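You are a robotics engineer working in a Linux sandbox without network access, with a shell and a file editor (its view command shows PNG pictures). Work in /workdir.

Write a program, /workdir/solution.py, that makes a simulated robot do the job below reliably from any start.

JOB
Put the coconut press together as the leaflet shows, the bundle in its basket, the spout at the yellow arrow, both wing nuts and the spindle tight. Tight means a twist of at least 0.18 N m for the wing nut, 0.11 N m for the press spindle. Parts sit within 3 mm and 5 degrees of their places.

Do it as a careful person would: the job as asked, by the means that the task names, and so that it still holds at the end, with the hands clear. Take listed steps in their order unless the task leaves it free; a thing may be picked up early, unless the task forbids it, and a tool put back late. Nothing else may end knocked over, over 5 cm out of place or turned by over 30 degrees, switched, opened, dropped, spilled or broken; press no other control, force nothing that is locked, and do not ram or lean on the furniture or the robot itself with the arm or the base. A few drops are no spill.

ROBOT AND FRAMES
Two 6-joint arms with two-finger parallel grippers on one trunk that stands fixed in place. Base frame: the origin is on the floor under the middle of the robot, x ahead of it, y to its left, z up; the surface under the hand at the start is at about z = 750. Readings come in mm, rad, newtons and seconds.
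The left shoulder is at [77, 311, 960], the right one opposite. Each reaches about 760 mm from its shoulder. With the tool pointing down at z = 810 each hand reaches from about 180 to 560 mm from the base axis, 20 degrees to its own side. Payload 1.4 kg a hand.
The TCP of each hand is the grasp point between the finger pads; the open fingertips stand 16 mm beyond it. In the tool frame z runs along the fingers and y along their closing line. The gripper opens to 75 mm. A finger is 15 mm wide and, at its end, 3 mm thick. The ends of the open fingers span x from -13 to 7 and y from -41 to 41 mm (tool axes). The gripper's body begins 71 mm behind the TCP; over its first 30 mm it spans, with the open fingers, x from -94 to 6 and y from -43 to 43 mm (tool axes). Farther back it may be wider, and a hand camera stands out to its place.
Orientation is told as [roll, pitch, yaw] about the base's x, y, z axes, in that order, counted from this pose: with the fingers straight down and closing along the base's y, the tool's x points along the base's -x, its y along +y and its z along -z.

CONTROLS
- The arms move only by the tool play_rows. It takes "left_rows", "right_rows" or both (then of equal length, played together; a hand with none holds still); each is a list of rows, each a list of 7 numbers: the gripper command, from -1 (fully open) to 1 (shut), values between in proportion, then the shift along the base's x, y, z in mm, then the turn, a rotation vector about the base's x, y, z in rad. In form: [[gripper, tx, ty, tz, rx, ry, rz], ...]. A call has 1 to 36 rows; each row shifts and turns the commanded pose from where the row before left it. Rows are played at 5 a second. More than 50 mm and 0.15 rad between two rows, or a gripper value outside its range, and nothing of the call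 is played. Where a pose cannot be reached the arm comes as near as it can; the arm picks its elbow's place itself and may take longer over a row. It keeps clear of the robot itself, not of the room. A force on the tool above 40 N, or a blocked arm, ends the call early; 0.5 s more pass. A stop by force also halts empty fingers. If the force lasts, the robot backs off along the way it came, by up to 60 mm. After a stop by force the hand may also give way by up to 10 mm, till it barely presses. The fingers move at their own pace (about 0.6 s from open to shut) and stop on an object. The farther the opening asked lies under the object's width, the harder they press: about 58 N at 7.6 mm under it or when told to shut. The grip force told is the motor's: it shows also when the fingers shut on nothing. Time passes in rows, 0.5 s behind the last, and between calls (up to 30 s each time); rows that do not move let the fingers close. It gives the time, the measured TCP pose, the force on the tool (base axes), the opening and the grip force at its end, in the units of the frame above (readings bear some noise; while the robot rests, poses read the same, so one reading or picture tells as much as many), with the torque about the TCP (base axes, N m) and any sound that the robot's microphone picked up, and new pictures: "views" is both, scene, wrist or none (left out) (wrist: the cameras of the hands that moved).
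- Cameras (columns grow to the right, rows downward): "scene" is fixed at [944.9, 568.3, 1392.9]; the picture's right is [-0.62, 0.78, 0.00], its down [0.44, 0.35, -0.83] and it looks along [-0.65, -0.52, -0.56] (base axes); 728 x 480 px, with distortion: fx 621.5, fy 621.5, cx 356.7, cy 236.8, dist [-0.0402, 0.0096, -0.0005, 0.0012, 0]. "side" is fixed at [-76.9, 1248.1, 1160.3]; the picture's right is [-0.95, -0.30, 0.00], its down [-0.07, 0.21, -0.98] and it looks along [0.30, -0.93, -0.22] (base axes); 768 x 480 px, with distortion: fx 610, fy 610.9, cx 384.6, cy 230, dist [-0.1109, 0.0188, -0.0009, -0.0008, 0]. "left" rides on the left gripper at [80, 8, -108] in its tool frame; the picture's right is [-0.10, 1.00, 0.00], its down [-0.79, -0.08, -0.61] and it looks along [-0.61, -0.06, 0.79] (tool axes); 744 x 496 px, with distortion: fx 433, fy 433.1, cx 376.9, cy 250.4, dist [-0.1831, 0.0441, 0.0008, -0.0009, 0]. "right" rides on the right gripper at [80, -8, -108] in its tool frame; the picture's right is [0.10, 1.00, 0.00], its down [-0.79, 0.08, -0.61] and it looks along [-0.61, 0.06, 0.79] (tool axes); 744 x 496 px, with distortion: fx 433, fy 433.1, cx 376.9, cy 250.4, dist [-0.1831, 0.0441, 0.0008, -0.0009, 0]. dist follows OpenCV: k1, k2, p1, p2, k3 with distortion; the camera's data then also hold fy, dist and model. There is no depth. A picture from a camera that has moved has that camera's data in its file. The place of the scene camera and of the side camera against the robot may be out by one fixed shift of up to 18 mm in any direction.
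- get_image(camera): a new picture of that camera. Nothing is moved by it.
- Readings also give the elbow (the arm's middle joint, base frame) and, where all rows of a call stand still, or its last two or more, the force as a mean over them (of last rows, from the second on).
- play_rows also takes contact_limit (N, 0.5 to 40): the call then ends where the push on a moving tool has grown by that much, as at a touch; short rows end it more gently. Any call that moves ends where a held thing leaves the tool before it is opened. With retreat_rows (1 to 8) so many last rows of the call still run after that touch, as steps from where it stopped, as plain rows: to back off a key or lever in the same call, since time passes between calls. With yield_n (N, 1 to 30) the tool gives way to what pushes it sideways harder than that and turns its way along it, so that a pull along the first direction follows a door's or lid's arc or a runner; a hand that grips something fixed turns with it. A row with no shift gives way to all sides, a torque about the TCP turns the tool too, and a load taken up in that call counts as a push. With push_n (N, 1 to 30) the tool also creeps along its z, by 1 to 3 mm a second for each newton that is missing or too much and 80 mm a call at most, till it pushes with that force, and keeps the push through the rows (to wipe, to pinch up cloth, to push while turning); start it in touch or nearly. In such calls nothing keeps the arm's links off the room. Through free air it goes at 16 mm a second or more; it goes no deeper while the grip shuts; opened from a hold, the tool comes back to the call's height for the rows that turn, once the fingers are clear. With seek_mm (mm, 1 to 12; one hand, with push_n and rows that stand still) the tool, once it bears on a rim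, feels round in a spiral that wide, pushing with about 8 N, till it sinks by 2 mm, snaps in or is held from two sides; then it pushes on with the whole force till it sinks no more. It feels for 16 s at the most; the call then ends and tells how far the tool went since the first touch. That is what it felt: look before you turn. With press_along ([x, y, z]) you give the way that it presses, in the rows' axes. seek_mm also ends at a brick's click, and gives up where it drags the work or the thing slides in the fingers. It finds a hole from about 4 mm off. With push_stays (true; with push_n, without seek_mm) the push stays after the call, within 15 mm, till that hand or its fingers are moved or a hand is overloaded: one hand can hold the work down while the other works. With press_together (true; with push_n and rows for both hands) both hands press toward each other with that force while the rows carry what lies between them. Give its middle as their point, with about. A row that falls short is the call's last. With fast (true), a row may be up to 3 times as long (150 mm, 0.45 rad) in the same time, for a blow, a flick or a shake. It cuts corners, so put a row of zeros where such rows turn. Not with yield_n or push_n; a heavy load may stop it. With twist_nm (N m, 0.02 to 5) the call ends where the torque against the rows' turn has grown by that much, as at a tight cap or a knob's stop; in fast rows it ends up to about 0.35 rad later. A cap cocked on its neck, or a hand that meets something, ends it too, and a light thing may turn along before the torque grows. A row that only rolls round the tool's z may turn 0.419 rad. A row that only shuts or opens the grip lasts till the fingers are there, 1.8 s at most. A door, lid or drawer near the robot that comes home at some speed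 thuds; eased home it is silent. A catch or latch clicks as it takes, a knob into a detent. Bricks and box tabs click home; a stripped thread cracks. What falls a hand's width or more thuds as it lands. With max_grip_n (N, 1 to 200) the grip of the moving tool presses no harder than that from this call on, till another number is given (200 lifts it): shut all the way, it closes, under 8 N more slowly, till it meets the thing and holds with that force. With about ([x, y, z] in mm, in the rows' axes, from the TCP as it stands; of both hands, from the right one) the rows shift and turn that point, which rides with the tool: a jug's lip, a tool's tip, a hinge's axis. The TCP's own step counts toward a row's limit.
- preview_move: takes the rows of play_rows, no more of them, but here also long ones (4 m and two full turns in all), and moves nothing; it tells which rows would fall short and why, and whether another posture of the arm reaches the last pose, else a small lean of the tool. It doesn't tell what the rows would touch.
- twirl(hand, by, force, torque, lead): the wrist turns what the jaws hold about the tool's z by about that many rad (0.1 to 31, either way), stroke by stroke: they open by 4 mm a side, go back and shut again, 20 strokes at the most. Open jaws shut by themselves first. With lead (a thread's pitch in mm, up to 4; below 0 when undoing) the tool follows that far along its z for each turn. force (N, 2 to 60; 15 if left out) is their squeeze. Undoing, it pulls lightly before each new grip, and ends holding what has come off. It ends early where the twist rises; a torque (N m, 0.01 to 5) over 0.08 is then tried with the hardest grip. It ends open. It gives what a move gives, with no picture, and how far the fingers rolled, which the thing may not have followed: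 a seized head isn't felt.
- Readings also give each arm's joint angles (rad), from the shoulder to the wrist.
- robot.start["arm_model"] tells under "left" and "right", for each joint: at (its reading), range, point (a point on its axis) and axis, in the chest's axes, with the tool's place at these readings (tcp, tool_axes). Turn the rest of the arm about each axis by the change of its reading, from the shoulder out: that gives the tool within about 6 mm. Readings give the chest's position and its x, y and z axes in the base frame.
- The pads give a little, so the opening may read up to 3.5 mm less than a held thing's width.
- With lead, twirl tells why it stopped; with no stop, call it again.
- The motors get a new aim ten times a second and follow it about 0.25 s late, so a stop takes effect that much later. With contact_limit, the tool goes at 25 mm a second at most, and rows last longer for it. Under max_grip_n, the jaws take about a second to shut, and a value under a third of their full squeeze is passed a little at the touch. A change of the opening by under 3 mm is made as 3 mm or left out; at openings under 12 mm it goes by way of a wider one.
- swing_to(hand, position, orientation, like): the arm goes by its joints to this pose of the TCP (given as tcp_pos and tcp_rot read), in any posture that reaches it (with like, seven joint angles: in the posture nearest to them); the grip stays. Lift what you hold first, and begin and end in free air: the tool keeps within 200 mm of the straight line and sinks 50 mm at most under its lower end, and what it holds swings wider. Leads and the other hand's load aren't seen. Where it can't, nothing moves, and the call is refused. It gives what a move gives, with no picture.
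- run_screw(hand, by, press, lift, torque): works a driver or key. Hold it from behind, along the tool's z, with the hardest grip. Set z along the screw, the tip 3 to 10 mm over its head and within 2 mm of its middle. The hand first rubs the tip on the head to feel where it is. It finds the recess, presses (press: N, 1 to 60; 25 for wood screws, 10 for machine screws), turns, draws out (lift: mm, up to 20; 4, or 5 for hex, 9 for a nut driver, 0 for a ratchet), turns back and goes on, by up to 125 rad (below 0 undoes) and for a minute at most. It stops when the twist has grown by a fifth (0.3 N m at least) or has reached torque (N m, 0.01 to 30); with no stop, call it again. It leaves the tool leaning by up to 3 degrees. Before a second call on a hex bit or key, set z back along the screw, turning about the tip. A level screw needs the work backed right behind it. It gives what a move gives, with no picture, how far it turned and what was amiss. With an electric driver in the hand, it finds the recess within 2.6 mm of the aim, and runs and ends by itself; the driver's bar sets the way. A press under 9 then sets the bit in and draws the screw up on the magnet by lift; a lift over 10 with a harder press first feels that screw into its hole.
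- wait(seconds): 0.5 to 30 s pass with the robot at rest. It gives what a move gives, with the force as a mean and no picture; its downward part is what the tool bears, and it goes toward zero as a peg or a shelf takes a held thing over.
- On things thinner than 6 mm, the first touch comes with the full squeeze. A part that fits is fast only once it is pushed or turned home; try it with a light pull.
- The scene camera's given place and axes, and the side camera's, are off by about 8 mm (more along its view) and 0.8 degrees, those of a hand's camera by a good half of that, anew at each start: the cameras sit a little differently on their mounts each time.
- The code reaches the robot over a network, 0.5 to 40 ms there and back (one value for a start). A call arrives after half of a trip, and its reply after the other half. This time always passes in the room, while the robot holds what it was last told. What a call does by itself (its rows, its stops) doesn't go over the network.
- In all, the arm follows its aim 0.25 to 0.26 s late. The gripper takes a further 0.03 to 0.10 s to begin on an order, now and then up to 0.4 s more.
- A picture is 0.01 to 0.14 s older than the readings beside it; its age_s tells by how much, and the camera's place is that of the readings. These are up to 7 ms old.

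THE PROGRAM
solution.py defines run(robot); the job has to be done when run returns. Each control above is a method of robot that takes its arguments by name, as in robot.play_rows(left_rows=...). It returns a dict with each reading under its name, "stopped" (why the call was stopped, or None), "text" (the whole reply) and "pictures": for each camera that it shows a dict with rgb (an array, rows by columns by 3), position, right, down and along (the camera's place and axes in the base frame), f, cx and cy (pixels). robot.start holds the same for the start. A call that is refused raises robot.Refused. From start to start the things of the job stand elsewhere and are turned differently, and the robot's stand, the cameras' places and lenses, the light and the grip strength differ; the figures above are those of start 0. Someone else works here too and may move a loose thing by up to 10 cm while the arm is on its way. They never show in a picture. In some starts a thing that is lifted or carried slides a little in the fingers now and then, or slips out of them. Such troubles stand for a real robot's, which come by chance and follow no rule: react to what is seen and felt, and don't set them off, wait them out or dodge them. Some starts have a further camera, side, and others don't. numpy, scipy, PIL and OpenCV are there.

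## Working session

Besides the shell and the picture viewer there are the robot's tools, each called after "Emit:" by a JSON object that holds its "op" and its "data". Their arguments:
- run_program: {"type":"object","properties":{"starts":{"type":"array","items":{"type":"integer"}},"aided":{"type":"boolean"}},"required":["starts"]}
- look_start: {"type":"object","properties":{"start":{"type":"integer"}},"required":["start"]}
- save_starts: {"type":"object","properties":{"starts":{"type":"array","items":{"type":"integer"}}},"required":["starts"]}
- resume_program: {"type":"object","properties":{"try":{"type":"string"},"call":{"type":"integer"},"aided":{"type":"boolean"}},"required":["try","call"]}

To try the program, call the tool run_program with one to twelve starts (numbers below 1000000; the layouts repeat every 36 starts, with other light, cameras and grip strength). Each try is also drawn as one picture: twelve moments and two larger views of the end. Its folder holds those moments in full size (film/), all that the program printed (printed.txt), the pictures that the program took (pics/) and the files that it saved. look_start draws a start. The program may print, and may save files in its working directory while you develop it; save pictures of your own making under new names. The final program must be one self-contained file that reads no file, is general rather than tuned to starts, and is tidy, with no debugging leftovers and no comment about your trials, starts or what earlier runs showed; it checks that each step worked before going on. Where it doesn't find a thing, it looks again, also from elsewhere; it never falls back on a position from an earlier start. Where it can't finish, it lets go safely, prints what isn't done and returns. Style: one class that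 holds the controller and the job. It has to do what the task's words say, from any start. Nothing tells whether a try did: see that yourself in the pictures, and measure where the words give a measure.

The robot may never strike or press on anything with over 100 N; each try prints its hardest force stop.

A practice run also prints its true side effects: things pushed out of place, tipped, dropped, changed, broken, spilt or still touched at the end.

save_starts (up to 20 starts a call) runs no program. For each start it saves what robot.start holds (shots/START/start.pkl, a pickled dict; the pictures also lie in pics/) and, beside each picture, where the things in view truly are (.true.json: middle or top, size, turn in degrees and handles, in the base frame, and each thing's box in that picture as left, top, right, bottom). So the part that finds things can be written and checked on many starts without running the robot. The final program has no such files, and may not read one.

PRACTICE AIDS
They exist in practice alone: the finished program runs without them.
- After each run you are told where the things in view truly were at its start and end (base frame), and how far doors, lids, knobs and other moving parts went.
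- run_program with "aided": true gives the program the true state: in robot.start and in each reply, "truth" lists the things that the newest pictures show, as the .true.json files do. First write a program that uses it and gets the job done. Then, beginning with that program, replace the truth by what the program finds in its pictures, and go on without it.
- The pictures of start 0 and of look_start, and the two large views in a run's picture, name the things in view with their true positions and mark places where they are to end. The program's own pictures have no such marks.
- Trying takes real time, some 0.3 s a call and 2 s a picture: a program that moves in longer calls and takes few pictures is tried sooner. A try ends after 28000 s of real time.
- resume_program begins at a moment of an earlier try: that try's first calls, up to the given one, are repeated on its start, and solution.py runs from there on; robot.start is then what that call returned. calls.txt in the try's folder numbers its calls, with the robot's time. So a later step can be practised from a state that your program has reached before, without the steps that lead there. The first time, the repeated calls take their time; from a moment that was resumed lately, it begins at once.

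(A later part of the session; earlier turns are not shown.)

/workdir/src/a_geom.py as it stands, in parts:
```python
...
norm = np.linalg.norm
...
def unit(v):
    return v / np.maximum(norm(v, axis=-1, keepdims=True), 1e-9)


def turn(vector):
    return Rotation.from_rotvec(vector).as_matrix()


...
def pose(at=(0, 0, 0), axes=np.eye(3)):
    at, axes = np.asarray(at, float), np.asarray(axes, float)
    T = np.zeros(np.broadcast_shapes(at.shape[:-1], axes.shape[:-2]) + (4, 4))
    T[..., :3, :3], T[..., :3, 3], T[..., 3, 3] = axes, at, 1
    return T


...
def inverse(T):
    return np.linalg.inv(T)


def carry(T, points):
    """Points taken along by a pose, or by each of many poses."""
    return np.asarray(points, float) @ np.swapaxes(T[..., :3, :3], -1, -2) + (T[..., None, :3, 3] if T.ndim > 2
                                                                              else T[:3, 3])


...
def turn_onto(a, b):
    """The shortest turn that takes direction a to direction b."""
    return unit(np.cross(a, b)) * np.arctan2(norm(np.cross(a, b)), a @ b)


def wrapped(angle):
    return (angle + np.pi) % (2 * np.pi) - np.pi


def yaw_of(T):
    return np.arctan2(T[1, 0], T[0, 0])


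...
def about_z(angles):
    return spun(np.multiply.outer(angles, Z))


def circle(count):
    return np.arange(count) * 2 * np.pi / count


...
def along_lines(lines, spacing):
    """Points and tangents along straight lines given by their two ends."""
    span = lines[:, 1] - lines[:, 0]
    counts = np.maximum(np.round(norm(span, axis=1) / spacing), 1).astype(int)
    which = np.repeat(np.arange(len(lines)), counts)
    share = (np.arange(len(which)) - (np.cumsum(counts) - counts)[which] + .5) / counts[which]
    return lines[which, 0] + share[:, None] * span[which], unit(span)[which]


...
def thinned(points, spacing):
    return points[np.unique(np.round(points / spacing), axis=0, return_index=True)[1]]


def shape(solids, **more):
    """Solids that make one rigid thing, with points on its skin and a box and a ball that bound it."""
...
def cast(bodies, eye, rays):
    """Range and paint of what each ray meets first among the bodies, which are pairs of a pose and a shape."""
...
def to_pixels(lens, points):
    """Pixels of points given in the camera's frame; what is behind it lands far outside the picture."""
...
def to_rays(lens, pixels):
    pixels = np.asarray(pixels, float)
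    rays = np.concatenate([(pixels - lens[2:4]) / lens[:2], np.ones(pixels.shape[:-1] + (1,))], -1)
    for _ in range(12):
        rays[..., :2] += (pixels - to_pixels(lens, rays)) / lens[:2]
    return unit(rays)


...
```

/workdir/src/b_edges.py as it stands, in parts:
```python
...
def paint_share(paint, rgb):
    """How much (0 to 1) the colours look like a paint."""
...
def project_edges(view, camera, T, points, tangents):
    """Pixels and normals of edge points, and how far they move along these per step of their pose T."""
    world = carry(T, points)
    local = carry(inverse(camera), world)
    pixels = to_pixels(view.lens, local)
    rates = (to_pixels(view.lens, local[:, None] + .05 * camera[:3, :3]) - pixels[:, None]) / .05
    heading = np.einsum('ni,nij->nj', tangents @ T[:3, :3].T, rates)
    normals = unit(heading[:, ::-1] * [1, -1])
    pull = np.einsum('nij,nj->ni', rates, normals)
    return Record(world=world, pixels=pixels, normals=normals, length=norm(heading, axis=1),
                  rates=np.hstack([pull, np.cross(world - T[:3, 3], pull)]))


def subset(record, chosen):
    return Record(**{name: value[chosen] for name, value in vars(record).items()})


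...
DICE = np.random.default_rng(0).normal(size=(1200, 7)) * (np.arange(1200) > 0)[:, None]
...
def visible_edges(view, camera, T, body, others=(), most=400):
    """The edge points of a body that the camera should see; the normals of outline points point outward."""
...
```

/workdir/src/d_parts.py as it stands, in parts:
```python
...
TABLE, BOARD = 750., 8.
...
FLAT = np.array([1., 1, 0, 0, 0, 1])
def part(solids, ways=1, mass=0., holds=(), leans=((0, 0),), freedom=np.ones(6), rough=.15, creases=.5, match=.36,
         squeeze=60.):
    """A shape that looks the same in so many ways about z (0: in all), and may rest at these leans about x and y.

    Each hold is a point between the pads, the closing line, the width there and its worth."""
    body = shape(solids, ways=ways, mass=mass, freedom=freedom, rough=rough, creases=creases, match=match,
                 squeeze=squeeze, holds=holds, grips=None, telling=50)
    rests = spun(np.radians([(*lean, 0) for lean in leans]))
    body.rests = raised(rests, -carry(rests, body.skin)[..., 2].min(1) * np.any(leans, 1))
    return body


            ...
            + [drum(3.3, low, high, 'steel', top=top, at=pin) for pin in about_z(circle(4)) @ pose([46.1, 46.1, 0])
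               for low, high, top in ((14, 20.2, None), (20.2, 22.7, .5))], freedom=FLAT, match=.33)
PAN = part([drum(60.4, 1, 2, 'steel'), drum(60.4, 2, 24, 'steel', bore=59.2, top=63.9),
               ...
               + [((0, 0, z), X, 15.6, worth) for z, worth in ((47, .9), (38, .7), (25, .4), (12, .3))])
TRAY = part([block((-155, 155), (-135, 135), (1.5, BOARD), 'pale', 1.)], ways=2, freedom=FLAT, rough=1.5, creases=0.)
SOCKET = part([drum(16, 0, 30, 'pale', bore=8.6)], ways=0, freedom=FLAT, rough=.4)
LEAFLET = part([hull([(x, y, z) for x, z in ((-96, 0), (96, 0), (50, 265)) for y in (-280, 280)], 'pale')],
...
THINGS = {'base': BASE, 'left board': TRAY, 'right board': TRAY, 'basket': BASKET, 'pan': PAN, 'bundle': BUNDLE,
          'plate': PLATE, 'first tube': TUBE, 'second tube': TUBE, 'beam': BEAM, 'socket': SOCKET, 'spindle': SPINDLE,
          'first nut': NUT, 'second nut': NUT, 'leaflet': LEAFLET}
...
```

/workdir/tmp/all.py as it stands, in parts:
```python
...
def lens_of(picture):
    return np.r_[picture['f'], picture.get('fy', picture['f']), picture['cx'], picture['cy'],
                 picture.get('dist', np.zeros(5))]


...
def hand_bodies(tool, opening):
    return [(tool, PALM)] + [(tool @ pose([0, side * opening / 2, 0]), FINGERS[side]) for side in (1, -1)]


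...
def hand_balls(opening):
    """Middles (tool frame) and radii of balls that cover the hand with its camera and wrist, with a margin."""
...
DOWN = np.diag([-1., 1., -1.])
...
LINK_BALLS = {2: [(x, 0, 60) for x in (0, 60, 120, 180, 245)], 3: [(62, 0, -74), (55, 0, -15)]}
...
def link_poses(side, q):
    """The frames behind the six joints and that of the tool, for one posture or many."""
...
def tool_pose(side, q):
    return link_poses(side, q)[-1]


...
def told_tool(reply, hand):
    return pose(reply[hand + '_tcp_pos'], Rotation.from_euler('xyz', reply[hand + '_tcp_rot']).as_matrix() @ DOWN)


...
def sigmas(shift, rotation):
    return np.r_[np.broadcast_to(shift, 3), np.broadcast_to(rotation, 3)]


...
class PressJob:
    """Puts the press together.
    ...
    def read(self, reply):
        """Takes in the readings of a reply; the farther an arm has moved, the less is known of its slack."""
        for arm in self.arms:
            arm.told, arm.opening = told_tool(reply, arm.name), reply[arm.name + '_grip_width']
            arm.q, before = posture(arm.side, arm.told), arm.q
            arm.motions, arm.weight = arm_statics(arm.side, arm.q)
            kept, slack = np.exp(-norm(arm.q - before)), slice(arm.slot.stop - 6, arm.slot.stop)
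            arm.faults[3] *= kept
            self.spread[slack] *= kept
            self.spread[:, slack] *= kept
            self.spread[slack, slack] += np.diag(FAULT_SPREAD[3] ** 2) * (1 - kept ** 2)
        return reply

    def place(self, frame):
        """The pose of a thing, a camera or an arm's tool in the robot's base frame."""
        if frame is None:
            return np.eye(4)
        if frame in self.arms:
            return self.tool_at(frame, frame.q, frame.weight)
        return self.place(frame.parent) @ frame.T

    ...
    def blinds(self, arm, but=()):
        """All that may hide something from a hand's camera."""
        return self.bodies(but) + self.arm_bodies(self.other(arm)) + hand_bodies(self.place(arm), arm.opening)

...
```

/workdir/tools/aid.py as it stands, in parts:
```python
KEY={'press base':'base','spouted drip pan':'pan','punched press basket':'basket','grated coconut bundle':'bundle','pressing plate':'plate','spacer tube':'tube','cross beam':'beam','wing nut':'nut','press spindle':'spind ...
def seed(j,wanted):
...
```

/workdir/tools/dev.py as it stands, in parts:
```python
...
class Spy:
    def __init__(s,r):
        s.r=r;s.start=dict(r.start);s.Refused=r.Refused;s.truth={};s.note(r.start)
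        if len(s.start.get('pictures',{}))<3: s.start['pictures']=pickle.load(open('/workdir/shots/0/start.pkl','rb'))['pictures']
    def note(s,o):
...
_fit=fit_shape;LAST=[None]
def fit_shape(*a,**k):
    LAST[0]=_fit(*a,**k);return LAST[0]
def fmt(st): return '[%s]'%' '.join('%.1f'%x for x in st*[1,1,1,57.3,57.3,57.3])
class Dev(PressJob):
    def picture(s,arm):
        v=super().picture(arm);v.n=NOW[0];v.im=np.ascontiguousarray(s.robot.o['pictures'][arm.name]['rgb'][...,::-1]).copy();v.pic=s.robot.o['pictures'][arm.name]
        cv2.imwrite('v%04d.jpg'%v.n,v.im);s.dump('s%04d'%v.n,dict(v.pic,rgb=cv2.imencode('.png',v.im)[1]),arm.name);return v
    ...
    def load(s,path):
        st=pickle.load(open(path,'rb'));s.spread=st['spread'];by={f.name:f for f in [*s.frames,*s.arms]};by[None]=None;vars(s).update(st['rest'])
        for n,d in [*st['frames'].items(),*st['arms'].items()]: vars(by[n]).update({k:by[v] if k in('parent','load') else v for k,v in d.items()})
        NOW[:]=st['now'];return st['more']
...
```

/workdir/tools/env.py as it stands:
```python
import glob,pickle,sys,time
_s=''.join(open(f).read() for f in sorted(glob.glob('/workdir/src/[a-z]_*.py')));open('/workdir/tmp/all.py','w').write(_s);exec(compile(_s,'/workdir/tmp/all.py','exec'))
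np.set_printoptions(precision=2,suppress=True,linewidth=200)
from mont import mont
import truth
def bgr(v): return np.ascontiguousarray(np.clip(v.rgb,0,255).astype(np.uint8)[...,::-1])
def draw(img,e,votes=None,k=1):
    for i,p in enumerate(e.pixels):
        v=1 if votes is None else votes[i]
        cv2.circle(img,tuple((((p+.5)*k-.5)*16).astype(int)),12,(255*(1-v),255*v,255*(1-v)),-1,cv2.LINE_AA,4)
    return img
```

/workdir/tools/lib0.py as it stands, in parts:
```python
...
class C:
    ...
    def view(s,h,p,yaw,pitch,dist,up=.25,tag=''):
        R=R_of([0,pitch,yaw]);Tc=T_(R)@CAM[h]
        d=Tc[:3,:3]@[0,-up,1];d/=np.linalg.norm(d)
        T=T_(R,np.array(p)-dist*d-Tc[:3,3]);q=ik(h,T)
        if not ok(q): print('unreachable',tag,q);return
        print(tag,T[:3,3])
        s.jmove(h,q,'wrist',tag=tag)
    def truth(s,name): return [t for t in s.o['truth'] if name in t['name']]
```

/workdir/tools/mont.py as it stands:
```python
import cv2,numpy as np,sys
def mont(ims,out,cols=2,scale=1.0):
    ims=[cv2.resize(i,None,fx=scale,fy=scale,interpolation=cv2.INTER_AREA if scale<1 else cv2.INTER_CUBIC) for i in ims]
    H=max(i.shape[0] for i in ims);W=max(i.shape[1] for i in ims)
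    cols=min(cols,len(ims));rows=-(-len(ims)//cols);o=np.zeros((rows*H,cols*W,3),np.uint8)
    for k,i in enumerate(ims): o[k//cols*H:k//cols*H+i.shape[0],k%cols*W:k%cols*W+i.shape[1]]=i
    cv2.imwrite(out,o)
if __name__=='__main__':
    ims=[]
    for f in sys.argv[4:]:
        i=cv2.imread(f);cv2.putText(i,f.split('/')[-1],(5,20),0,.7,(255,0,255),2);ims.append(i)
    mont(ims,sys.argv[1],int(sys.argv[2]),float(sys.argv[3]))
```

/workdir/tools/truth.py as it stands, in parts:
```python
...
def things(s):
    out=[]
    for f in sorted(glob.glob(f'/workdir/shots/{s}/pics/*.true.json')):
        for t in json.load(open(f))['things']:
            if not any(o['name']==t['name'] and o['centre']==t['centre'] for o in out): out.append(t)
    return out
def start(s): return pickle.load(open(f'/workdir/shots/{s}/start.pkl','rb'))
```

View /workdir/tmp/a.png

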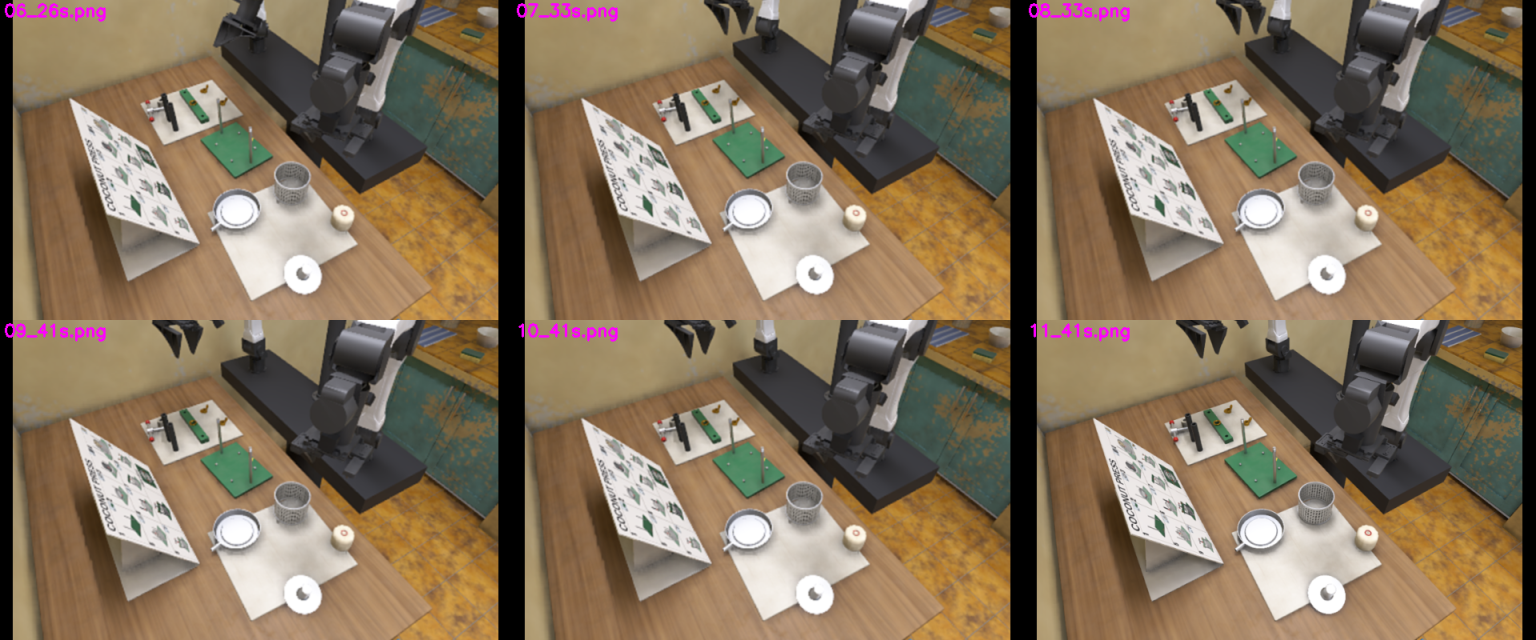

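```bash
cd /workdir && python3 - <<'E'
import re
p='src/b_edges.py';s=open(p).read()
s=s.replace("""    return Record(world=world, pixels=pixels, normals=normals, length=norm(heading, axis=1),
""","""    return Record(world=world, tangents=tangents, pixels=pixels, normals=normals, length=norm(heading, axis=1),
""").replace("\n\n\n\ndef fit_shape","\n\n\ndef fit_shape")
open(p,'w').write(s)
p='src/d_parts.py';s=open(p).read()
s=s.replace("grips=None, telling=50)","grips=None, sketches=None, telling=50)")
open(p,'w').write(s)
E
cat > src/e_search.py <<'E'


# ---------------------------------------------------------------- searching a picture for a thing

PAINTS = np.array(['black', 'brass', 'green', 'pale', 'red', 'shade', 'steel'])
SIGHTS = unit(thinned(unit(DICE[:, :3]), .3))


def sketches_of(body, view):
    """The edge points of a body as seen from each of the SIGHTS."""
    if body.sketches is None:
        found = []
        for sight in SIGHTS:
            camera = pose(body.middle + 420 * sight, turn(turn_onto(Z, -sight)))
            edges = visible_edges(view, camera, np.eye(4), body)
            shares = np.cumsum(edges.weight)
            edges = subset(edges, np.searchsorted(shares, (np.arange(56) + .5) / 56 * shares[-1]))
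            found.append((edges.world, edges.tangents, np.searchsorted(PAINTS, edges.paint)))
        body.sketches = Record(**dict(zip(('points', 'tangents', 'paint'), map(np.array, zip(*found)))))
    return body.sketches


def chart(view, camera, blinds):
    """Maps of a picture: the distance to an edge of each of 8 directions, the borders of each paint, what is free."""
    dx, dy = (d - .55 * d.mean(-1, keepdims=True) for d in (view.dx, view.dy))
    doubled = cv2.GaussianBlur(np.stack([(dx * dx - dy * dy).sum(-1), 2 * (dx * dy).sum(-1)], -1), (0, 0), .7) @ [1, 1j]
    slope = 100 * np.sqrt(doubled) / (1.2 + view.rgb.mean(-1) / 70)
    edges = cv2.Canny(slope.real.astype(np.int16), slope.imag.astype(np.int16), 70, 140, L2gradient=True) > 0
    gaps = [cv2.distanceTransform(np.uint8(~(edges & (np.abs(wrapped(np.angle(doubled) - angle)) < .65))),
                                  cv2.DIST_L2, 3) for angle in circle(8)]
    around = np.ones((7, 7))
    borders = [cv2.dilate(cv2.dilate(share, around) * (1 - .8 * cv2.erode(share, around) * (share.min() < 1)), around)
               for share in (np.float32(paint_share(paint, view.rgb)) for paint in PAINTS)]
    grid = np.stack(np.meshgrid(*(np.arange(1.5, size, 4) for size in view.size)), -1)
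    eye, rays = camera[:3, 3], to_rays(view.lens, grid.reshape(-1, 2)) @ camera[:3, :3].T
    ranges = (TABLE - eye[2]) / np.minimum(rays[:, 2], -.01)
    free = (cast(blinds, eye, rays)[0] > ranges) & (ranges < 700)
    free = cv2.resize(np.uint8(free.reshape(grid.shape[:2])), tuple(view.size), interpolation=cv2.INTER_NEAREST)
    free = cv2.erode(free, around, borderValue=0) > 0
    return Record(gaps=np.array(gaps), borders=np.array(borders), free=free, spots=np.argwhere(edges & free))


def search(view, camera, maps, body, dice, count=12000):
    """The likeliest poses of a body at rest on the bench: throws that put one of its edge points on an edge of
    the picture, of which the best are improved by trial."""
    sketches, eye = sketches_of(body, view), camera[:3, 3]

    def sketch(T, toward_eye):
        return subset(sketches, (np.einsum('nij,ni->nj', T[:, :3, :3], toward_eye) @ SIGHTS.T).argmax(1))

    def merit(T, width):
        edges, seen = sketch(T, eye - carry(T, [body.middle])[:, 0]), inverse(camera) @ T
        points, tangents = carry(seen, edges.points), edges.tangents @ np.swapaxes(seen[:, :3, :3], 1, 2)
        x, y = np.moveaxis(np.clip(to_pixels(view.lens, points) + .5, 0, view.size - 1).astype(int), -1, 0)
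        heading = tangents * points[..., 2:] - points * tangents[..., 2:]
        way = np.round(np.arctan2(heading[..., 1], heading[..., 0]) * 8 / np.pi).astype(int)
        along, across = (1 / (1 + (maps.gaps[(way + k) % 8, y, x] / width) ** 2) for k in (4, 0))
        votes = (along - .35 * across) * (.1 + maps.borders[edges.paint, y, x])
        return np.where(maps.free[y, x], votes, .2).mean(1)

    def throws(paint, count):
        odds = maps.borders[paint][tuple(maps.spots.T)].astype(float) ** 3 + 1e-9
        rays = to_rays(view.lens, dice.choice(maps.spots, count, p=odds / odds.sum())[:, ::-1]) @ camera[:3, :3].T
        rests = body.rests[dice.integers(len(body.rests), size=count) * dice.integers(2, size=count)]
        T = about_z(dice.uniform(0, 2 * np.pi, count)) @ rests
        edges = sketch(T, -rays)
        chosen = ((edges.paint == paint) + dice.random(edges.paint.shape)).argmax(1)
        points = carry(T, edges.points[np.arange(count), chosen, None])[:, 0]
        ranges = (body.level + points[:, 2] - eye[2]) / rays[:, 2]
        return pose(eye + ranges[:, None] * rays - points) @ T

    def best(T, width, spacing, most):
        merits = np.concatenate([merit(some, width) for some in np.array_split(T, len(T) // 1500 + 1)])
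        order = np.argsort(-merits)
        marks = np.hstack([carry(T[order], [body.middle])[:, 0] / spacing, 1.2 * T[order, 2, :3]])
        return T[order[np.sort(np.unique(np.round(marks), axis=0, return_index=True)[1])[:most]]]

    if len(maps.spots) == 0:
        return []
    paints, least = np.unique(sketches.paint), 1.2 + body.radius / 70
    T = best(np.vstack([throws(paint, count // len(paints)) for paint in paints]), 2.5 * least, 12, 30)
    for size in (3, 2, 1.3, .8):
        shifts = dice.normal(size=(60, len(T), 3)) * size * least * (np.arange(60) > 0)[:, None, None]
        yaws = shifts[..., 2] * 1.5 / body.radius
        yaws[36:], shifts[36:] = yaws[36:] / 3 + circle(24)[:, None], shifts[36:] / 3
        pivots = np.where(T[:, 2, 2:3] > .9, T[:, :3, 3], carry(T, [body.middle])[:, 0])
        trials = pose(pivots + shifts * [1, 1, 0]) @ about_z(yaws) @ pose(-pivots) @ T
        merits = merit(trials.reshape(-1, 4, 4), least * max(1, .6 * size)).reshape(60, -1)
        T = trials[merits.argmax(0), np.arange(len(T))]
    T = best(T, least, 20, 5)
    return list(zip(T, merit(T, least)))
E
python3 - <<'E'
p='/workdir/src/a_geom.py';s=open(p).read()
s=s.replace("""    return Rotation.from_rotvec(vector).as_matrix()
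""","""    return Rotation.from_rotvec(np.reshape(vector, (-1, 3))).as_matrix().reshape(np.shape(vector) + (3,))
""")
open(p,'w').write(s)
p='/workdir/src/d_parts.py';s=open(p).read()
s=s.replace("         squeeze=60.):","         squeeze=60., level=TABLE + .75 * BOARD):").replace("squeeze=squeeze, holds","squeeze=squeeze, level=level, holds")
s=s.replace("freedom=FLAT, match=.33)","freedom=FLAT, match=.33,\n            level=TABLE)").replace("freedom=FLAT, rough=1.5, creases=0.)","freedom=FLAT, rough=1.5, creases=0.,\n            level=TABLE)").replace("freedom=FLAT, rough=.4)","freedom=FLAT, rough=.4, level=TABLE + BOARD)")
open(p,'w').write(s)
E
cat > tools/replay.py <<'E'
from env import *
import os
os.chdir('/workdir/tmp');exec(open('/workdir/tools/dev.py').read())
KEY={'press base':'base','spouted drip pan':'pan','punched press basket':'basket','grated coconut bundle':'bundle','pressing plate':'plate','spacer tube':'tube','cross beam':'beam','wing nut':'nut','press spindle':'spindle','coconut press parts board':'board'}
def reply_of(st):
    o={}
    for n,a in st['arms'].items():
        o[n+'_tcp_pos']=a['told'][:3,3];o[n+'_tcp_rot']=Rotation.from_matrix(a['told'][:3,:3]@DOWN).as_euler('xyz');o[n+'_grip_width']=a['opening']
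    return o
class Fake:
    Refused=Exception
    def __init__(s,k): s.start=truth.start(k%36)
    def get_image(s,camera): s.o={'pictures':{camera:s.pic}};return s.o
def frames(d,j):
    for f in sorted(glob.glob(d+'/s0*.pkl')):
        st=pickle.load(open(f,'rb'));pic,h=st['more'];pic=dict(pic,rgb=cv2.imdecode(pic['rgb'],1)[...,::-1])
        j.read(reply_of(st));j.robot.pic=pic;yield int(f[-8:-4]),getattr(j,h)
def nearest(s,name,T,body):
    L=[t for t in truth.things(s%36) if KEY.get(t['name'])==name.split()[-1]]
    if not L: return 999,0
    t=min(L,key=lambda t:norm((carry(T,body.middle)-t['centre'])[:2]))
    dy=np.degrees(wrapped((yaw_of(T)-np.radians(t['yaw']+90*('board' in name)))*body.ways))/max(1,body.ways)
    return norm((carry(T,body.middle)-t['centre'])[:2]),dy
E
cat > tools/t.py <<'E'
from replay import *
s=int(sys.argv[1]);j=PressJob(Fake(s));ims=[]
for n,arm in frames('/workdir/runs/023_start%d'%s,j):
    v=j.picture(arm)
    if n not in map(int,sys.argv[2:]): continue
    cam=j.place(arm.camera);t0=time.time();m=chart(v,cam,j.blinds(arm));print(n,'chart %.2f'%(time.time()-t0),len(m.spots))
    im=bgr(v);im[tuple(m.spots.T)]=(255,255,0);ims.append(im)
    for name,b in THINGS.items():
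        if name.startswith(('second','right','leaf')): continue
        t0=time.time();L=search(v,cam,m,b,j.dice);t1=time.time();o=''
        for T,me in L[:4]:
            f=fit_shape(v,cam,T,b,np.diag(sigmas([4,4,8],[.08,.08,.1])**2),j.blinds(arm))
            o+=' | %.2f %s d%3.0f y%4.0f'%(me,'m%.2f w%3.0f'%(f.match,f.edges.weight.sum()) if f else '-'*10,*nearest(s,name,T,b))
        print('%-10s %.2f %.2f'%(name,t1-t0,time.time()-t1),o)
mont(ims,'/workdir/tmp/a.png',2,1)
E
cd tools && python3 t.py 0 5 7 17 21
```

```text
5 chart 0.21 11802Traceback (most recent call last):
  File "/workdir/tools/t.py", line 10, in <module>
    t0=time.time();L=search(v,cam,m,b,j.dice);t1=time.time();o=''
                     ~~~~~~^^^^^^^^^^^^^^^^^^
  File "/workdir/tmp/all.py", line 753, in search
    sketches, eye = sketches_of(body, view), camera[:3, 3]
                    ~~~~~~~~~~~^^^^^^^^^^^^
  File "/workdir/tmp/all.py", line 724, in sketches_of
    edges = subset(edges, np.searchsorted(shares, (np.arange(56) + .5) / 56 * shares[-1]))
                                                                              ~~~~~~^^^^
IndexError: index -1 is out of bounds for axis 0 with size 0
```

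View /workdir/tmp/a.png

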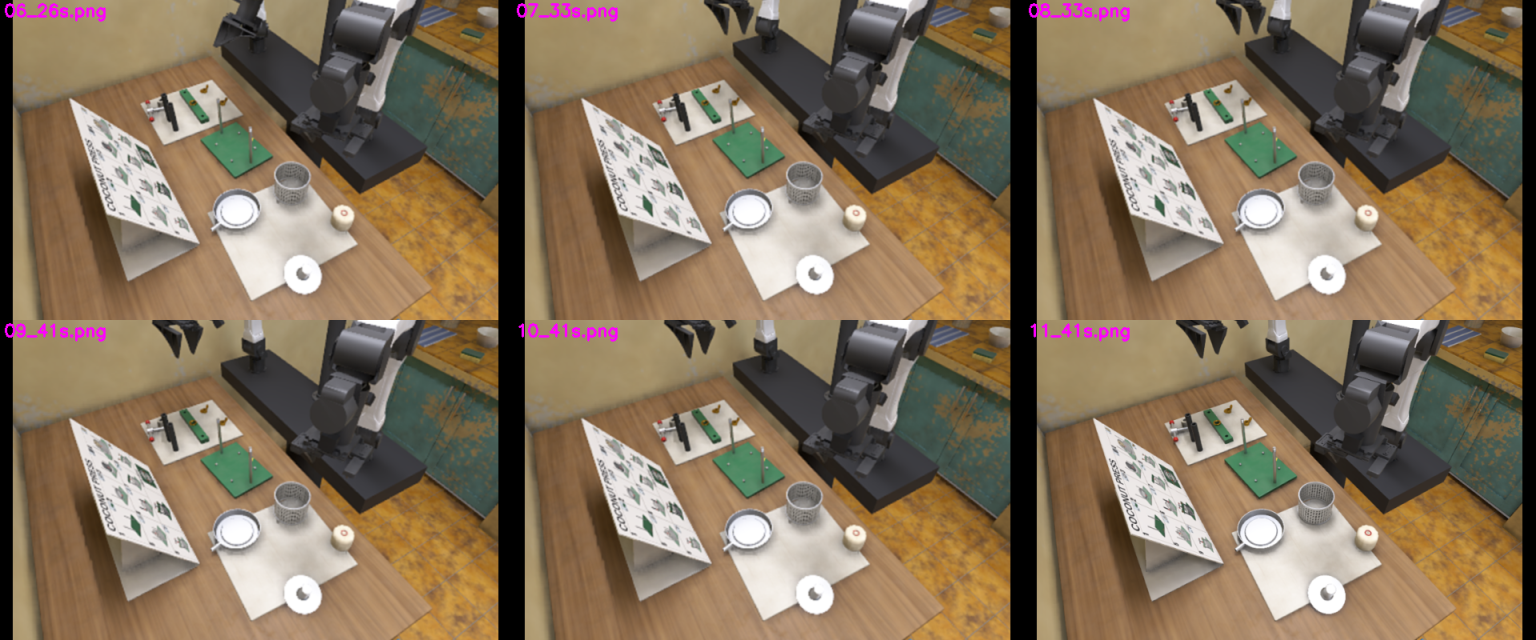

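```bash
cd /workdir && sed -i 's/unit(DICE\[:, :3\]), .3)/unit(np.mgrid[-9:9:18j, -9:9:18j, -9:9:18j].reshape(3, -1).T), .27)/' src/e_search.py && cd tools && python3 t.py 0 5 7 17 21
```

```text
5 chart 0.21 11802
base       1.63 0.44  | 0.71 m0.71 w383 d  8 y  -3 | 0.42 m0.20 w364 d302 y-111 | 0.39 m0.18 w350 d340 y 155 | 0.39 m0.21 w363 d344 y -21
left board 0.64 0.20  | 0.46 m0.34 w197 d477 y  -9 | 0.45 m0.48 w159 d424 y  81 | 0.44 m0.10 w251 d287 y  -5 | 0.43 m0.31 w195 d469 y  -9
basket     0.57 0.10  | 0.80 m0.67 w103 d519 y   0 | 0.74 m0.58 w 76 d495 y   0 | 0.74 m0.53 w 99 d419 y   0 | 0.72 m0.39 w 92 d462 y   0
pan        0.91 0.35  | 0.65 m0.87 w144 d 36 y-136 | 0.65 m0.79 w172 d 16 y  -5 | 0.42 m0.27 w276 d245 y 159 | 0.40 m0.29 w260 d237 y-145
bundle     0.65 0.12  | 0.38 m0.15 w123 d731 y   0 | 0.37 m0.16 w129 d581 y   0 | 0.35 m0.24 w 65 d699 y   0 | 0.34 m0.15 w114 d662 y   0
plate      0.67 0.10  | 0.54 m0.61 w 86 d632 y   0 | 0.54 m0.46 w 92 d598 y   0 | 0.53 m0.57 w111 d249 y   0 | 0.52 m0.35 w 85 d541 y   0
first tube 0.43 0.08  | 0.56 m0.19 w 44 d249 y   0 | 0.54 m0.19 w 40 d247 y   0 | 0.50 m0.21 w 32 d413 y   0 | 0.49 m0.27 w 77 d240 y   0
beam       0.83 0.13  | 0.61 m0.37 w179 d409 y -12 | 0.55 m0.10 w 97 d510 y -89 | 0.55 m0.35 w179 d401 y -13 | 0.55 m0.09 w 98 d514 y -90
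socket     0.45 0.06  | 0.52 m0.36 w 44 d999 y   0 | 0.48 m0.41 w 37 d999 y   0 | 0.48 m0.33 w 43 d999 y   0 | 0.47 m0.36 w 34 d999 y   0
spindle    0.67 0.10  | 0.39 m0.31 w 81 d368 y  22 | 0.39 m0.31 w 80 d378 y  17 | 0.38 m0.34 w 75 d529 y -55 | 0.38 m0.28 w104 d446 y  14
first nut  0.50 0.06  | 0.39 m0.21 w 48 d253 y  60 | 0.37 m0.21 w 39 d257 y -11 | 0.32 m0.17 w 38 d200 y -14 | 0.32 m0.13 w 52 d215 y  44
7 chart 0.18 8111
base       0.17 0.22  | 0.41 m0.67 w158 d  2 y  -3 | 0.40 m0.27 w302 d378 y -22 | 0.38 m0.34 w202 d330 y-100 | 0.37 m0.26 w235 d345 y 113
left board 0.17 0.14  | 0.48 m0.43 w263 d 14 y  -2 | 0.48 m0.43 w263 d 14 y  -2 | 0.45 m0.12 w230 d310 y  85 | 0.45 m0.95 w107 d455 y  -6
basket     0.18 0.13  | 0.83 m0.83 w179 d  9 y   0 | 0.67 m0.35 w 99 d355 y   0 | 0.66 m0.82 w 98 d391 y   0 | 0.61 m0.65 w210 d191 y   0
pan        0.18 0.22  | 0.93 m0.76 w257 d 37 y 172 | 0.92 m0.79 w260 d 13 y  13 | 0.91 m0.80 w258 d 34 y-164 | 0.50 m0.53 w255 d175 y 173
bundle     0.18 0.11  | 0.68 m0.59 w129 d 16 y   0 | 0.33 m0.16 w134 d 98 y   0 | 0.29 m0.25 w 84 d189 y   0 | 0.29 m0.23 w103 d570 y   0
plate      0.21 0.09  | 0.68 m0.63 w172 d243 y   0 | 0.52 m0.56 w 96 d369 y   0 | 0.47 m0.79 w 47 d 17 y   0 | 0.47 m0.43 w162 d208 y   0
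first tube 0.19 0.08  | 0.55 m0.29 w 32 d514 y   0 | 0.54 m0.41 w 57 d376 y   0 | 0.52 m0.28 w 33 d499 y   0 | 0.49 ---------- d497 y   0
beam       0.19 0.13  | 0.63 m0.10 w112 d450 y  77 | 0.61 m0.10 w115 d456 y  77 | 0.60 m0.37 w185 d475 y -12 | 0.57 m0.35 w 82 d495 y  77
socket     0.18 0.07  | 0.40 m0.19 w 54 d999 y   0 | 0.36 m0.26 w 46 d999 y   0 | 0.36 m0.24 w 53 d999 y   0 | 0.33 m0.27 w 44 d999 y   0
spindle    0.19 0.13  | 0.37 m0.44 w 92 d557 y  35 | 0.36 m0.34 w 62 d632 y -51 | 0.35 m0.22 w 92 d598 y -53 | 0.35 m0.27 w122 d719 y  18
first nut  0.17 0.06  | 0.36 m0.27 w 42 d292 y  78 | 0.36 m0.15 w 33 d261 y  57 | 0.36 m0.15 w 44 d489 y  53 | 0.36 m0.19 w 42 d480 y -48
17 chart 0.20 5632
base       0.20 0.13  | 0.38 m0.52 w111 d  6 y-177 | 0.37 m0.54 w106 d  5 y-177 | 0.35 m0.48 w 94 d446 y 173 | 0.34 m0.52 w104 d 47 y  90
left board 0.19 0.16  | 0.78 m0.76 w285 d  8 y   2 | 0.77 m0.76 w287 d  8 y   2 | 0.72 m0.75 w286 d  9 y   3 | 0.56 m0.46 w282 d 35 y   2
basket     0.19 0.08  | 0.53 m0.39 w 70 d503 y   0 | 0.45 m0.38 w108 d578 y   0 | 0.44 m0.87 w 44 d295 y   0 | 0.44 m0.37 w148 d531 y   0
pan        0.19 0.10  | 0.38 m0.31 w170 d258 y-130 | 0.38 m0.30 w170 d257 y-130 | 0.37 m0.31 w173 d275 y 129 | 0.37 m0.32 w168 d268 y -62
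bundle     0.16 0.07  | 0.35 m0.41 w 31 d696 y   0 | 0.31 m0.03 w 38 d846 y   0 | 0.31 m0.19 w136 d783 y   0 | 0.30 m0.22 w138 d779 y   0
plate      0.18 0.12  | 0.44 m0.33 w161 d804 y   0 | 0.40 m0.32 w 80 d670 y   0 | 0.39 m0.29 w 73 d1065 y   0 | 0.39 m0.25 w 84 d1060 y   0
first tube 0.17 0.06  | 0.92 m0.74 w 44 d 12 y   0 | 0.91 m0.83 w 56 d 12 y   0 | 0.64 m0.27 w 28 d209 y   0 | 0.60 m0.76 w 46 d 31 y   0
beam       0.18 0.11  | 0.77 m0.68 w192 d 16 y   2 | 0.58 m0.43 w151 d 16 y   3 | 0.55 m0.40 w212 d 20 y   1 | 0.52 m0.30 w168 d 31 y   4
socket     0.16 0.03  | 0.84 m0.53 w 50 d999 y   0 | 0.56 m0.24 w 43 d999 y   0 | 0.41 ---------- d999 y   0 | 0.40 ---------- d999 y   0
spindle    0.17 0.08  | 0.45 m0.43 w 83 d 13 y   2 | 0.42 m0.35 w101 d139 y  50 | 0.42 m0.35 w 70 d203 y -13 | 0.41 m0.28 w116 d142 y  58
first nut  0.16 0.05  | 0.78 m0.72 w 64 d 10 y   1 | 0.60 m0.54 w 61 d 10 y  -5 | 0.60 m0.56 w 61 d 10 y -11 | 0.47 m0.65 w 60 d 10 y -13
21 chart 0.17 4835
base       0.19 0.29  | 0.37 m0.42 w179 d322 y-103 | 0.36 m0.33 w326 d346 y 174 | 0.36 m0.42 w176 d318 y-108 | 0.35 m0.35 w340 d375 y  -1
left board 0.18 0.11  | 0.60 m0.79 w188 d  6 y   2 | 0.51 m0.44 w 94 d445 y  -5 | 0.50 m0.48 w 87 d438 y  85 | 0.49 m0.64 w181 d 22 y -88
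basket     0.18 0.12  | 0.69 m0.76 w 76 d545 y   0 | 0.66 m0.78 w 77 d540 y   0 | 0.65 m0.84 w 72 d556 y   0 | 0.63 m0.84 w 71 d565 y   0
pan        0.19 0.16  | 0.44 m0.29 w166 d408 y -28 | 0.42 m0.29 w165 d408 y -93 | 0.40 m0.28 w177 d429 y 118 | 0.40 m0.27 w181 d429 y  94
bundle     0.18 0.08  | 0.33 m0.05 w102 d823 y   0 | 0.33 ---------- d660 y   0 | 0.30 m0.23 w136 d777 y   0 | 0.29 m0.23 w135 d779 y   0
plate      0.19 0.08  | 0.48 m0.31 w 93 d722 y   0 | 0.47 m0.54 w 64 d1048 y   0 | 0.47 m0.51 w 71 d1062 y   0 | 0.46 m0.27 w157 d801 y   0
first tube 0.17 0.07  | 0.91 m0.79 w 49 d  6 y   0 | 0.58 m0.79 w 52 d 24 y   0 | 0.56 m0.25 w 35 d 89 y   0 | 0.49 m0.38 w 67 d 86 y   0
beam       0.18 0.09  | 0.70 m0.72 w158 d  9 y   2 | 0.56 m0.24 w 96 d192 y -88 | 0.53 m0.56 w114 d  6 y   2 | 0.52 m0.41 w174 d 17 y   3
socket     0.17 0.05  | 0.82 m0.52 w 48 d999 y   0 | 0.52 m0.25 w 45 d999 y   0 | 0.40 m0.09 w 25 d999 y   0 | 0.40 m0.15 w 23 d999 y   0
spindle    0.17 0.09  | 0.68 m0.45 w118 d  9 y   5 | 0.44 m0.36 w106 d 67 y   4 | 0.40 m0.29 w120 d132 y  53 | 0.40 m0.34 w100 d  8 y   7
first nut  0.16 0.06  | 0.82 m0.72 w 66 d  9 y   2 | 0.57 m0.58 w 63 d  9 y  -4 | 0.47 m0.36 w 52 d  6 y   2 | 0.44 m0.67 w 52 d  9 y  -0
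```

View /workdir/tmp/a.png

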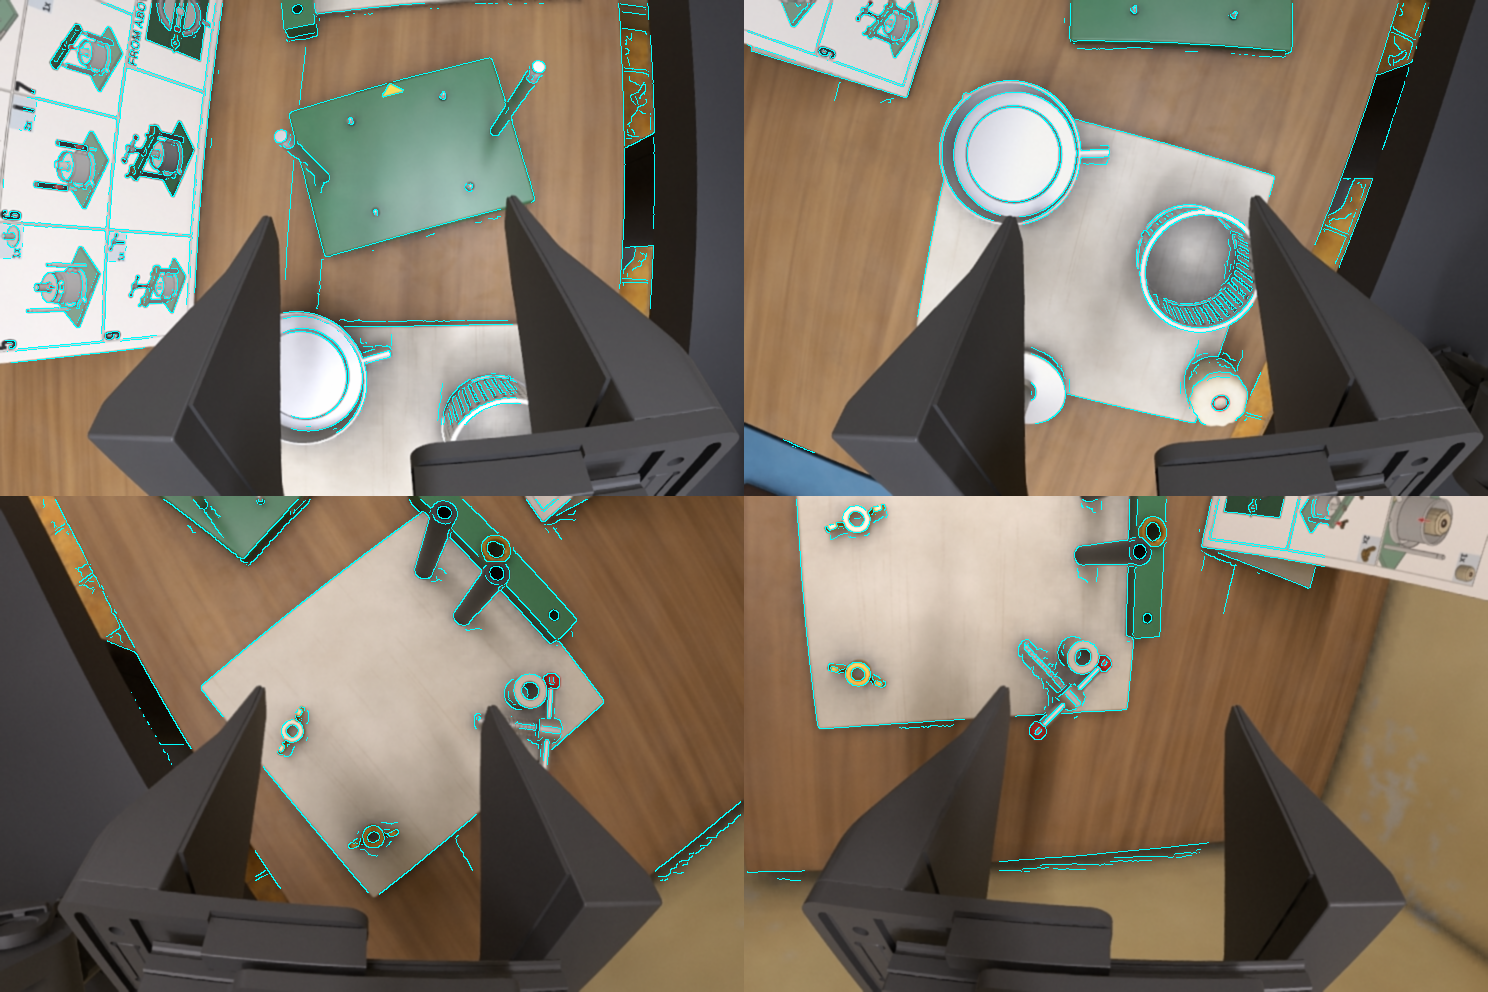

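```bash
cd /workdir/tools && cat > t.py <<'E'
from replay import *
j=PressJob(Fake(0));arm=j.left;lens=lens_of(j.robot.start['pictures']['left'])
P=[[-.45,0,1.55,1.4,1.57,0],[-.3,.05,1.6,1.42,1.45,1.4],[-.2,.05,1.6,1.42,1.1,1.5],[.05,.1,1.55,1.42,.92,1.65],[.5,.2,1.45,1.35,.95,1.75],[.75,.0,1.7,1.42,1.4,.4]]
g=np.stack(np.meshgrid(np.arange(-400,700,3),np.arange(100,760,3)),-1)[...,::-1];pts=np.concatenate([g,np.full(g.shape[:2]+(1,),760)],-1);ims=[]
for q in np.array(P):
    T=tool_pose(1,q);cam=T@arm.camera.T;px=to_pixels(lens,carry(inverse(cam),pts.reshape(-1,3)))
    ok=((px>0)&(px<[744,400])).all(1)&np.isinf(cast(hand_bodies(T,75),cam[:3,3],unit(pts.reshape(-1,3)-cam[:3,3]))[0])&(norm(pts.reshape(-1,3)-cam[:3,3],axis=1)<700)
    im=np.repeat((ok*200).astype(np.uint8).reshape(g.shape[:2]+(1,)),3,2);im[(g%200<3).any(-1)]=(0,0,255);ims.append(im)
    m,r=hand_balls(75);b=carry(T,m);L=link_poses(1,q);lb=np.vstack([carry(L[i],v) for i,v in LINK_BALLS.items()])
    print(q,'cam',cam[:3,3].round(),'low',(b[:,2]-r).min().round(),'maxy',max((b[:,1]+r).max(),lb[:,1].max()+45).round(),'miny',min((b[:,1]-r).min(),lb[:,1].min()-45).round(),'maxx',max((b[:,0]+r).max(),lb[:,0].max()+45).round())
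mont(ims,'/workdir/tmp/a.png',3,1.2)
for s in range(36):
    st=truth.start(s);print(s,np.round(st['left_tcp_pos']),np.round(st['right_tcp_pos']),end=' | ' if s%3<2 else '\n')
E
python3 t.py
```

```text
[-0.45  0.    1.55  1.4   1.57  0.  ] cam [ 207.  380. 1134.] low 1028.0 maxy 510.0 miny 263.0 maxx 410.0
[-0.3   0.05  1.6   1.42  1.45  1.4 ] cam [ 348.  255. 1143.] low 1010.0 maxy 448.0 miny 217.0 maxx 439.0
[-0.2   0.05  1.6   1.42  1.1   1.5 ] cam [ 353.  219. 1192.] low 1042.0 maxy 414.0 miny 187.0 maxx 447.0
[0.05 0.1  1.55 1.42 0.92 1.65] cam [ 353.  150. 1217.] low 1068.0 maxy 342.0 miny 119.0 maxx 467.0
[0.5  0.2  1.45 1.35 0.95 1.75] cam [ 296.   17. 1211.] low 1062.0 maxy 308.0 miny -17.0 maxx 450.0
[0.75 0.   1.7  1.42 1.4  0.4 ] cam [ 139.  157. 1123.] low 994.0 maxy 326.0 miny 21.0 maxx 350.0
0 [265. 458. 974.] [ 260. -469. 1027.] | 1 [ 262.   80. 1008.] [ 236. -490.  973.] | 2 [239. 488. 975.] [ 282. -434.  973.]
3 [300. 400. 974.] [ 339. -269.  976.] | 4 [ 266.   56. 1009.] [ 224. -507.  974.] | 5 [327. 219. 975.] [ 282. -437. 1016.]
6 [268.  45. 977.] [ 196. -522.  996.] | 7 [ 249.  110. 1025.] [ 310. -120.  976.] | 8 [248. 480. 975.] [ 275. -444.  973.]
9 [288. 421. 974.] [ 230. -500.  974.] | 10 [280. 435. 973.] [ 241. -488.  972.] | 11 [288. 426. 975.] [ 333. -214.  997.]
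12 [266.  58. 976.] [ 212. -513.  974.] | 13 [295. 153. 976.] [ 294. -158.  976.] | 14 [312. 118. 976.] [ 256. -477.  975.]
15 [ 236.  493. 1005.] [ 284. -430.  994.] | 16 [317. 348. 974.] [ 303. -446. 1018.] | 17 [ 295.  161. 1003.] [ 286. -428.  972.]
18 [266. 462. 974.] [ 261. -466.  974.] | 19 [290. 422. 974.] [ 329. -217.  976.] | 20 [327. 219. 974.] [ 284. -432.  971.]
21 [266. 455. 973.] [ 258. -470.  973.] | 22 [303. 388. 971.] [ 199. -523.  976.] | 23 [301. 142. 976.] [ 266. -463.  973.]
24 [272.  24. 977.] [ 331. -278. 1016.] | 25 [304. 141. 976.] [ 259. -468.  999.] | 26 [ 306.  131. 1000.] [ 262. -463.  975.]
27 [269. 452. 996.] [ 295. -154. 1000.] | 28 [300. 148. 976.] [ 266. -457. 1026.] | 29 [320.  95. 976.] [ 253. -475. 1008.]
30 [270.  42. 976.] [ 231. -496. 1026.] | 31 [298. 406. 973.] [ 324. -225. 1014.] | 32 [268. 459. 974.] [ 259. -469.  975.]
33 [286. 429. 974.] [ 315. -237.  976.] | 34 [259. 469. 973.] [ 268. -458.  974.] | 35 [ 287.  426. 1001.] [ 233. -498.  974.]
```

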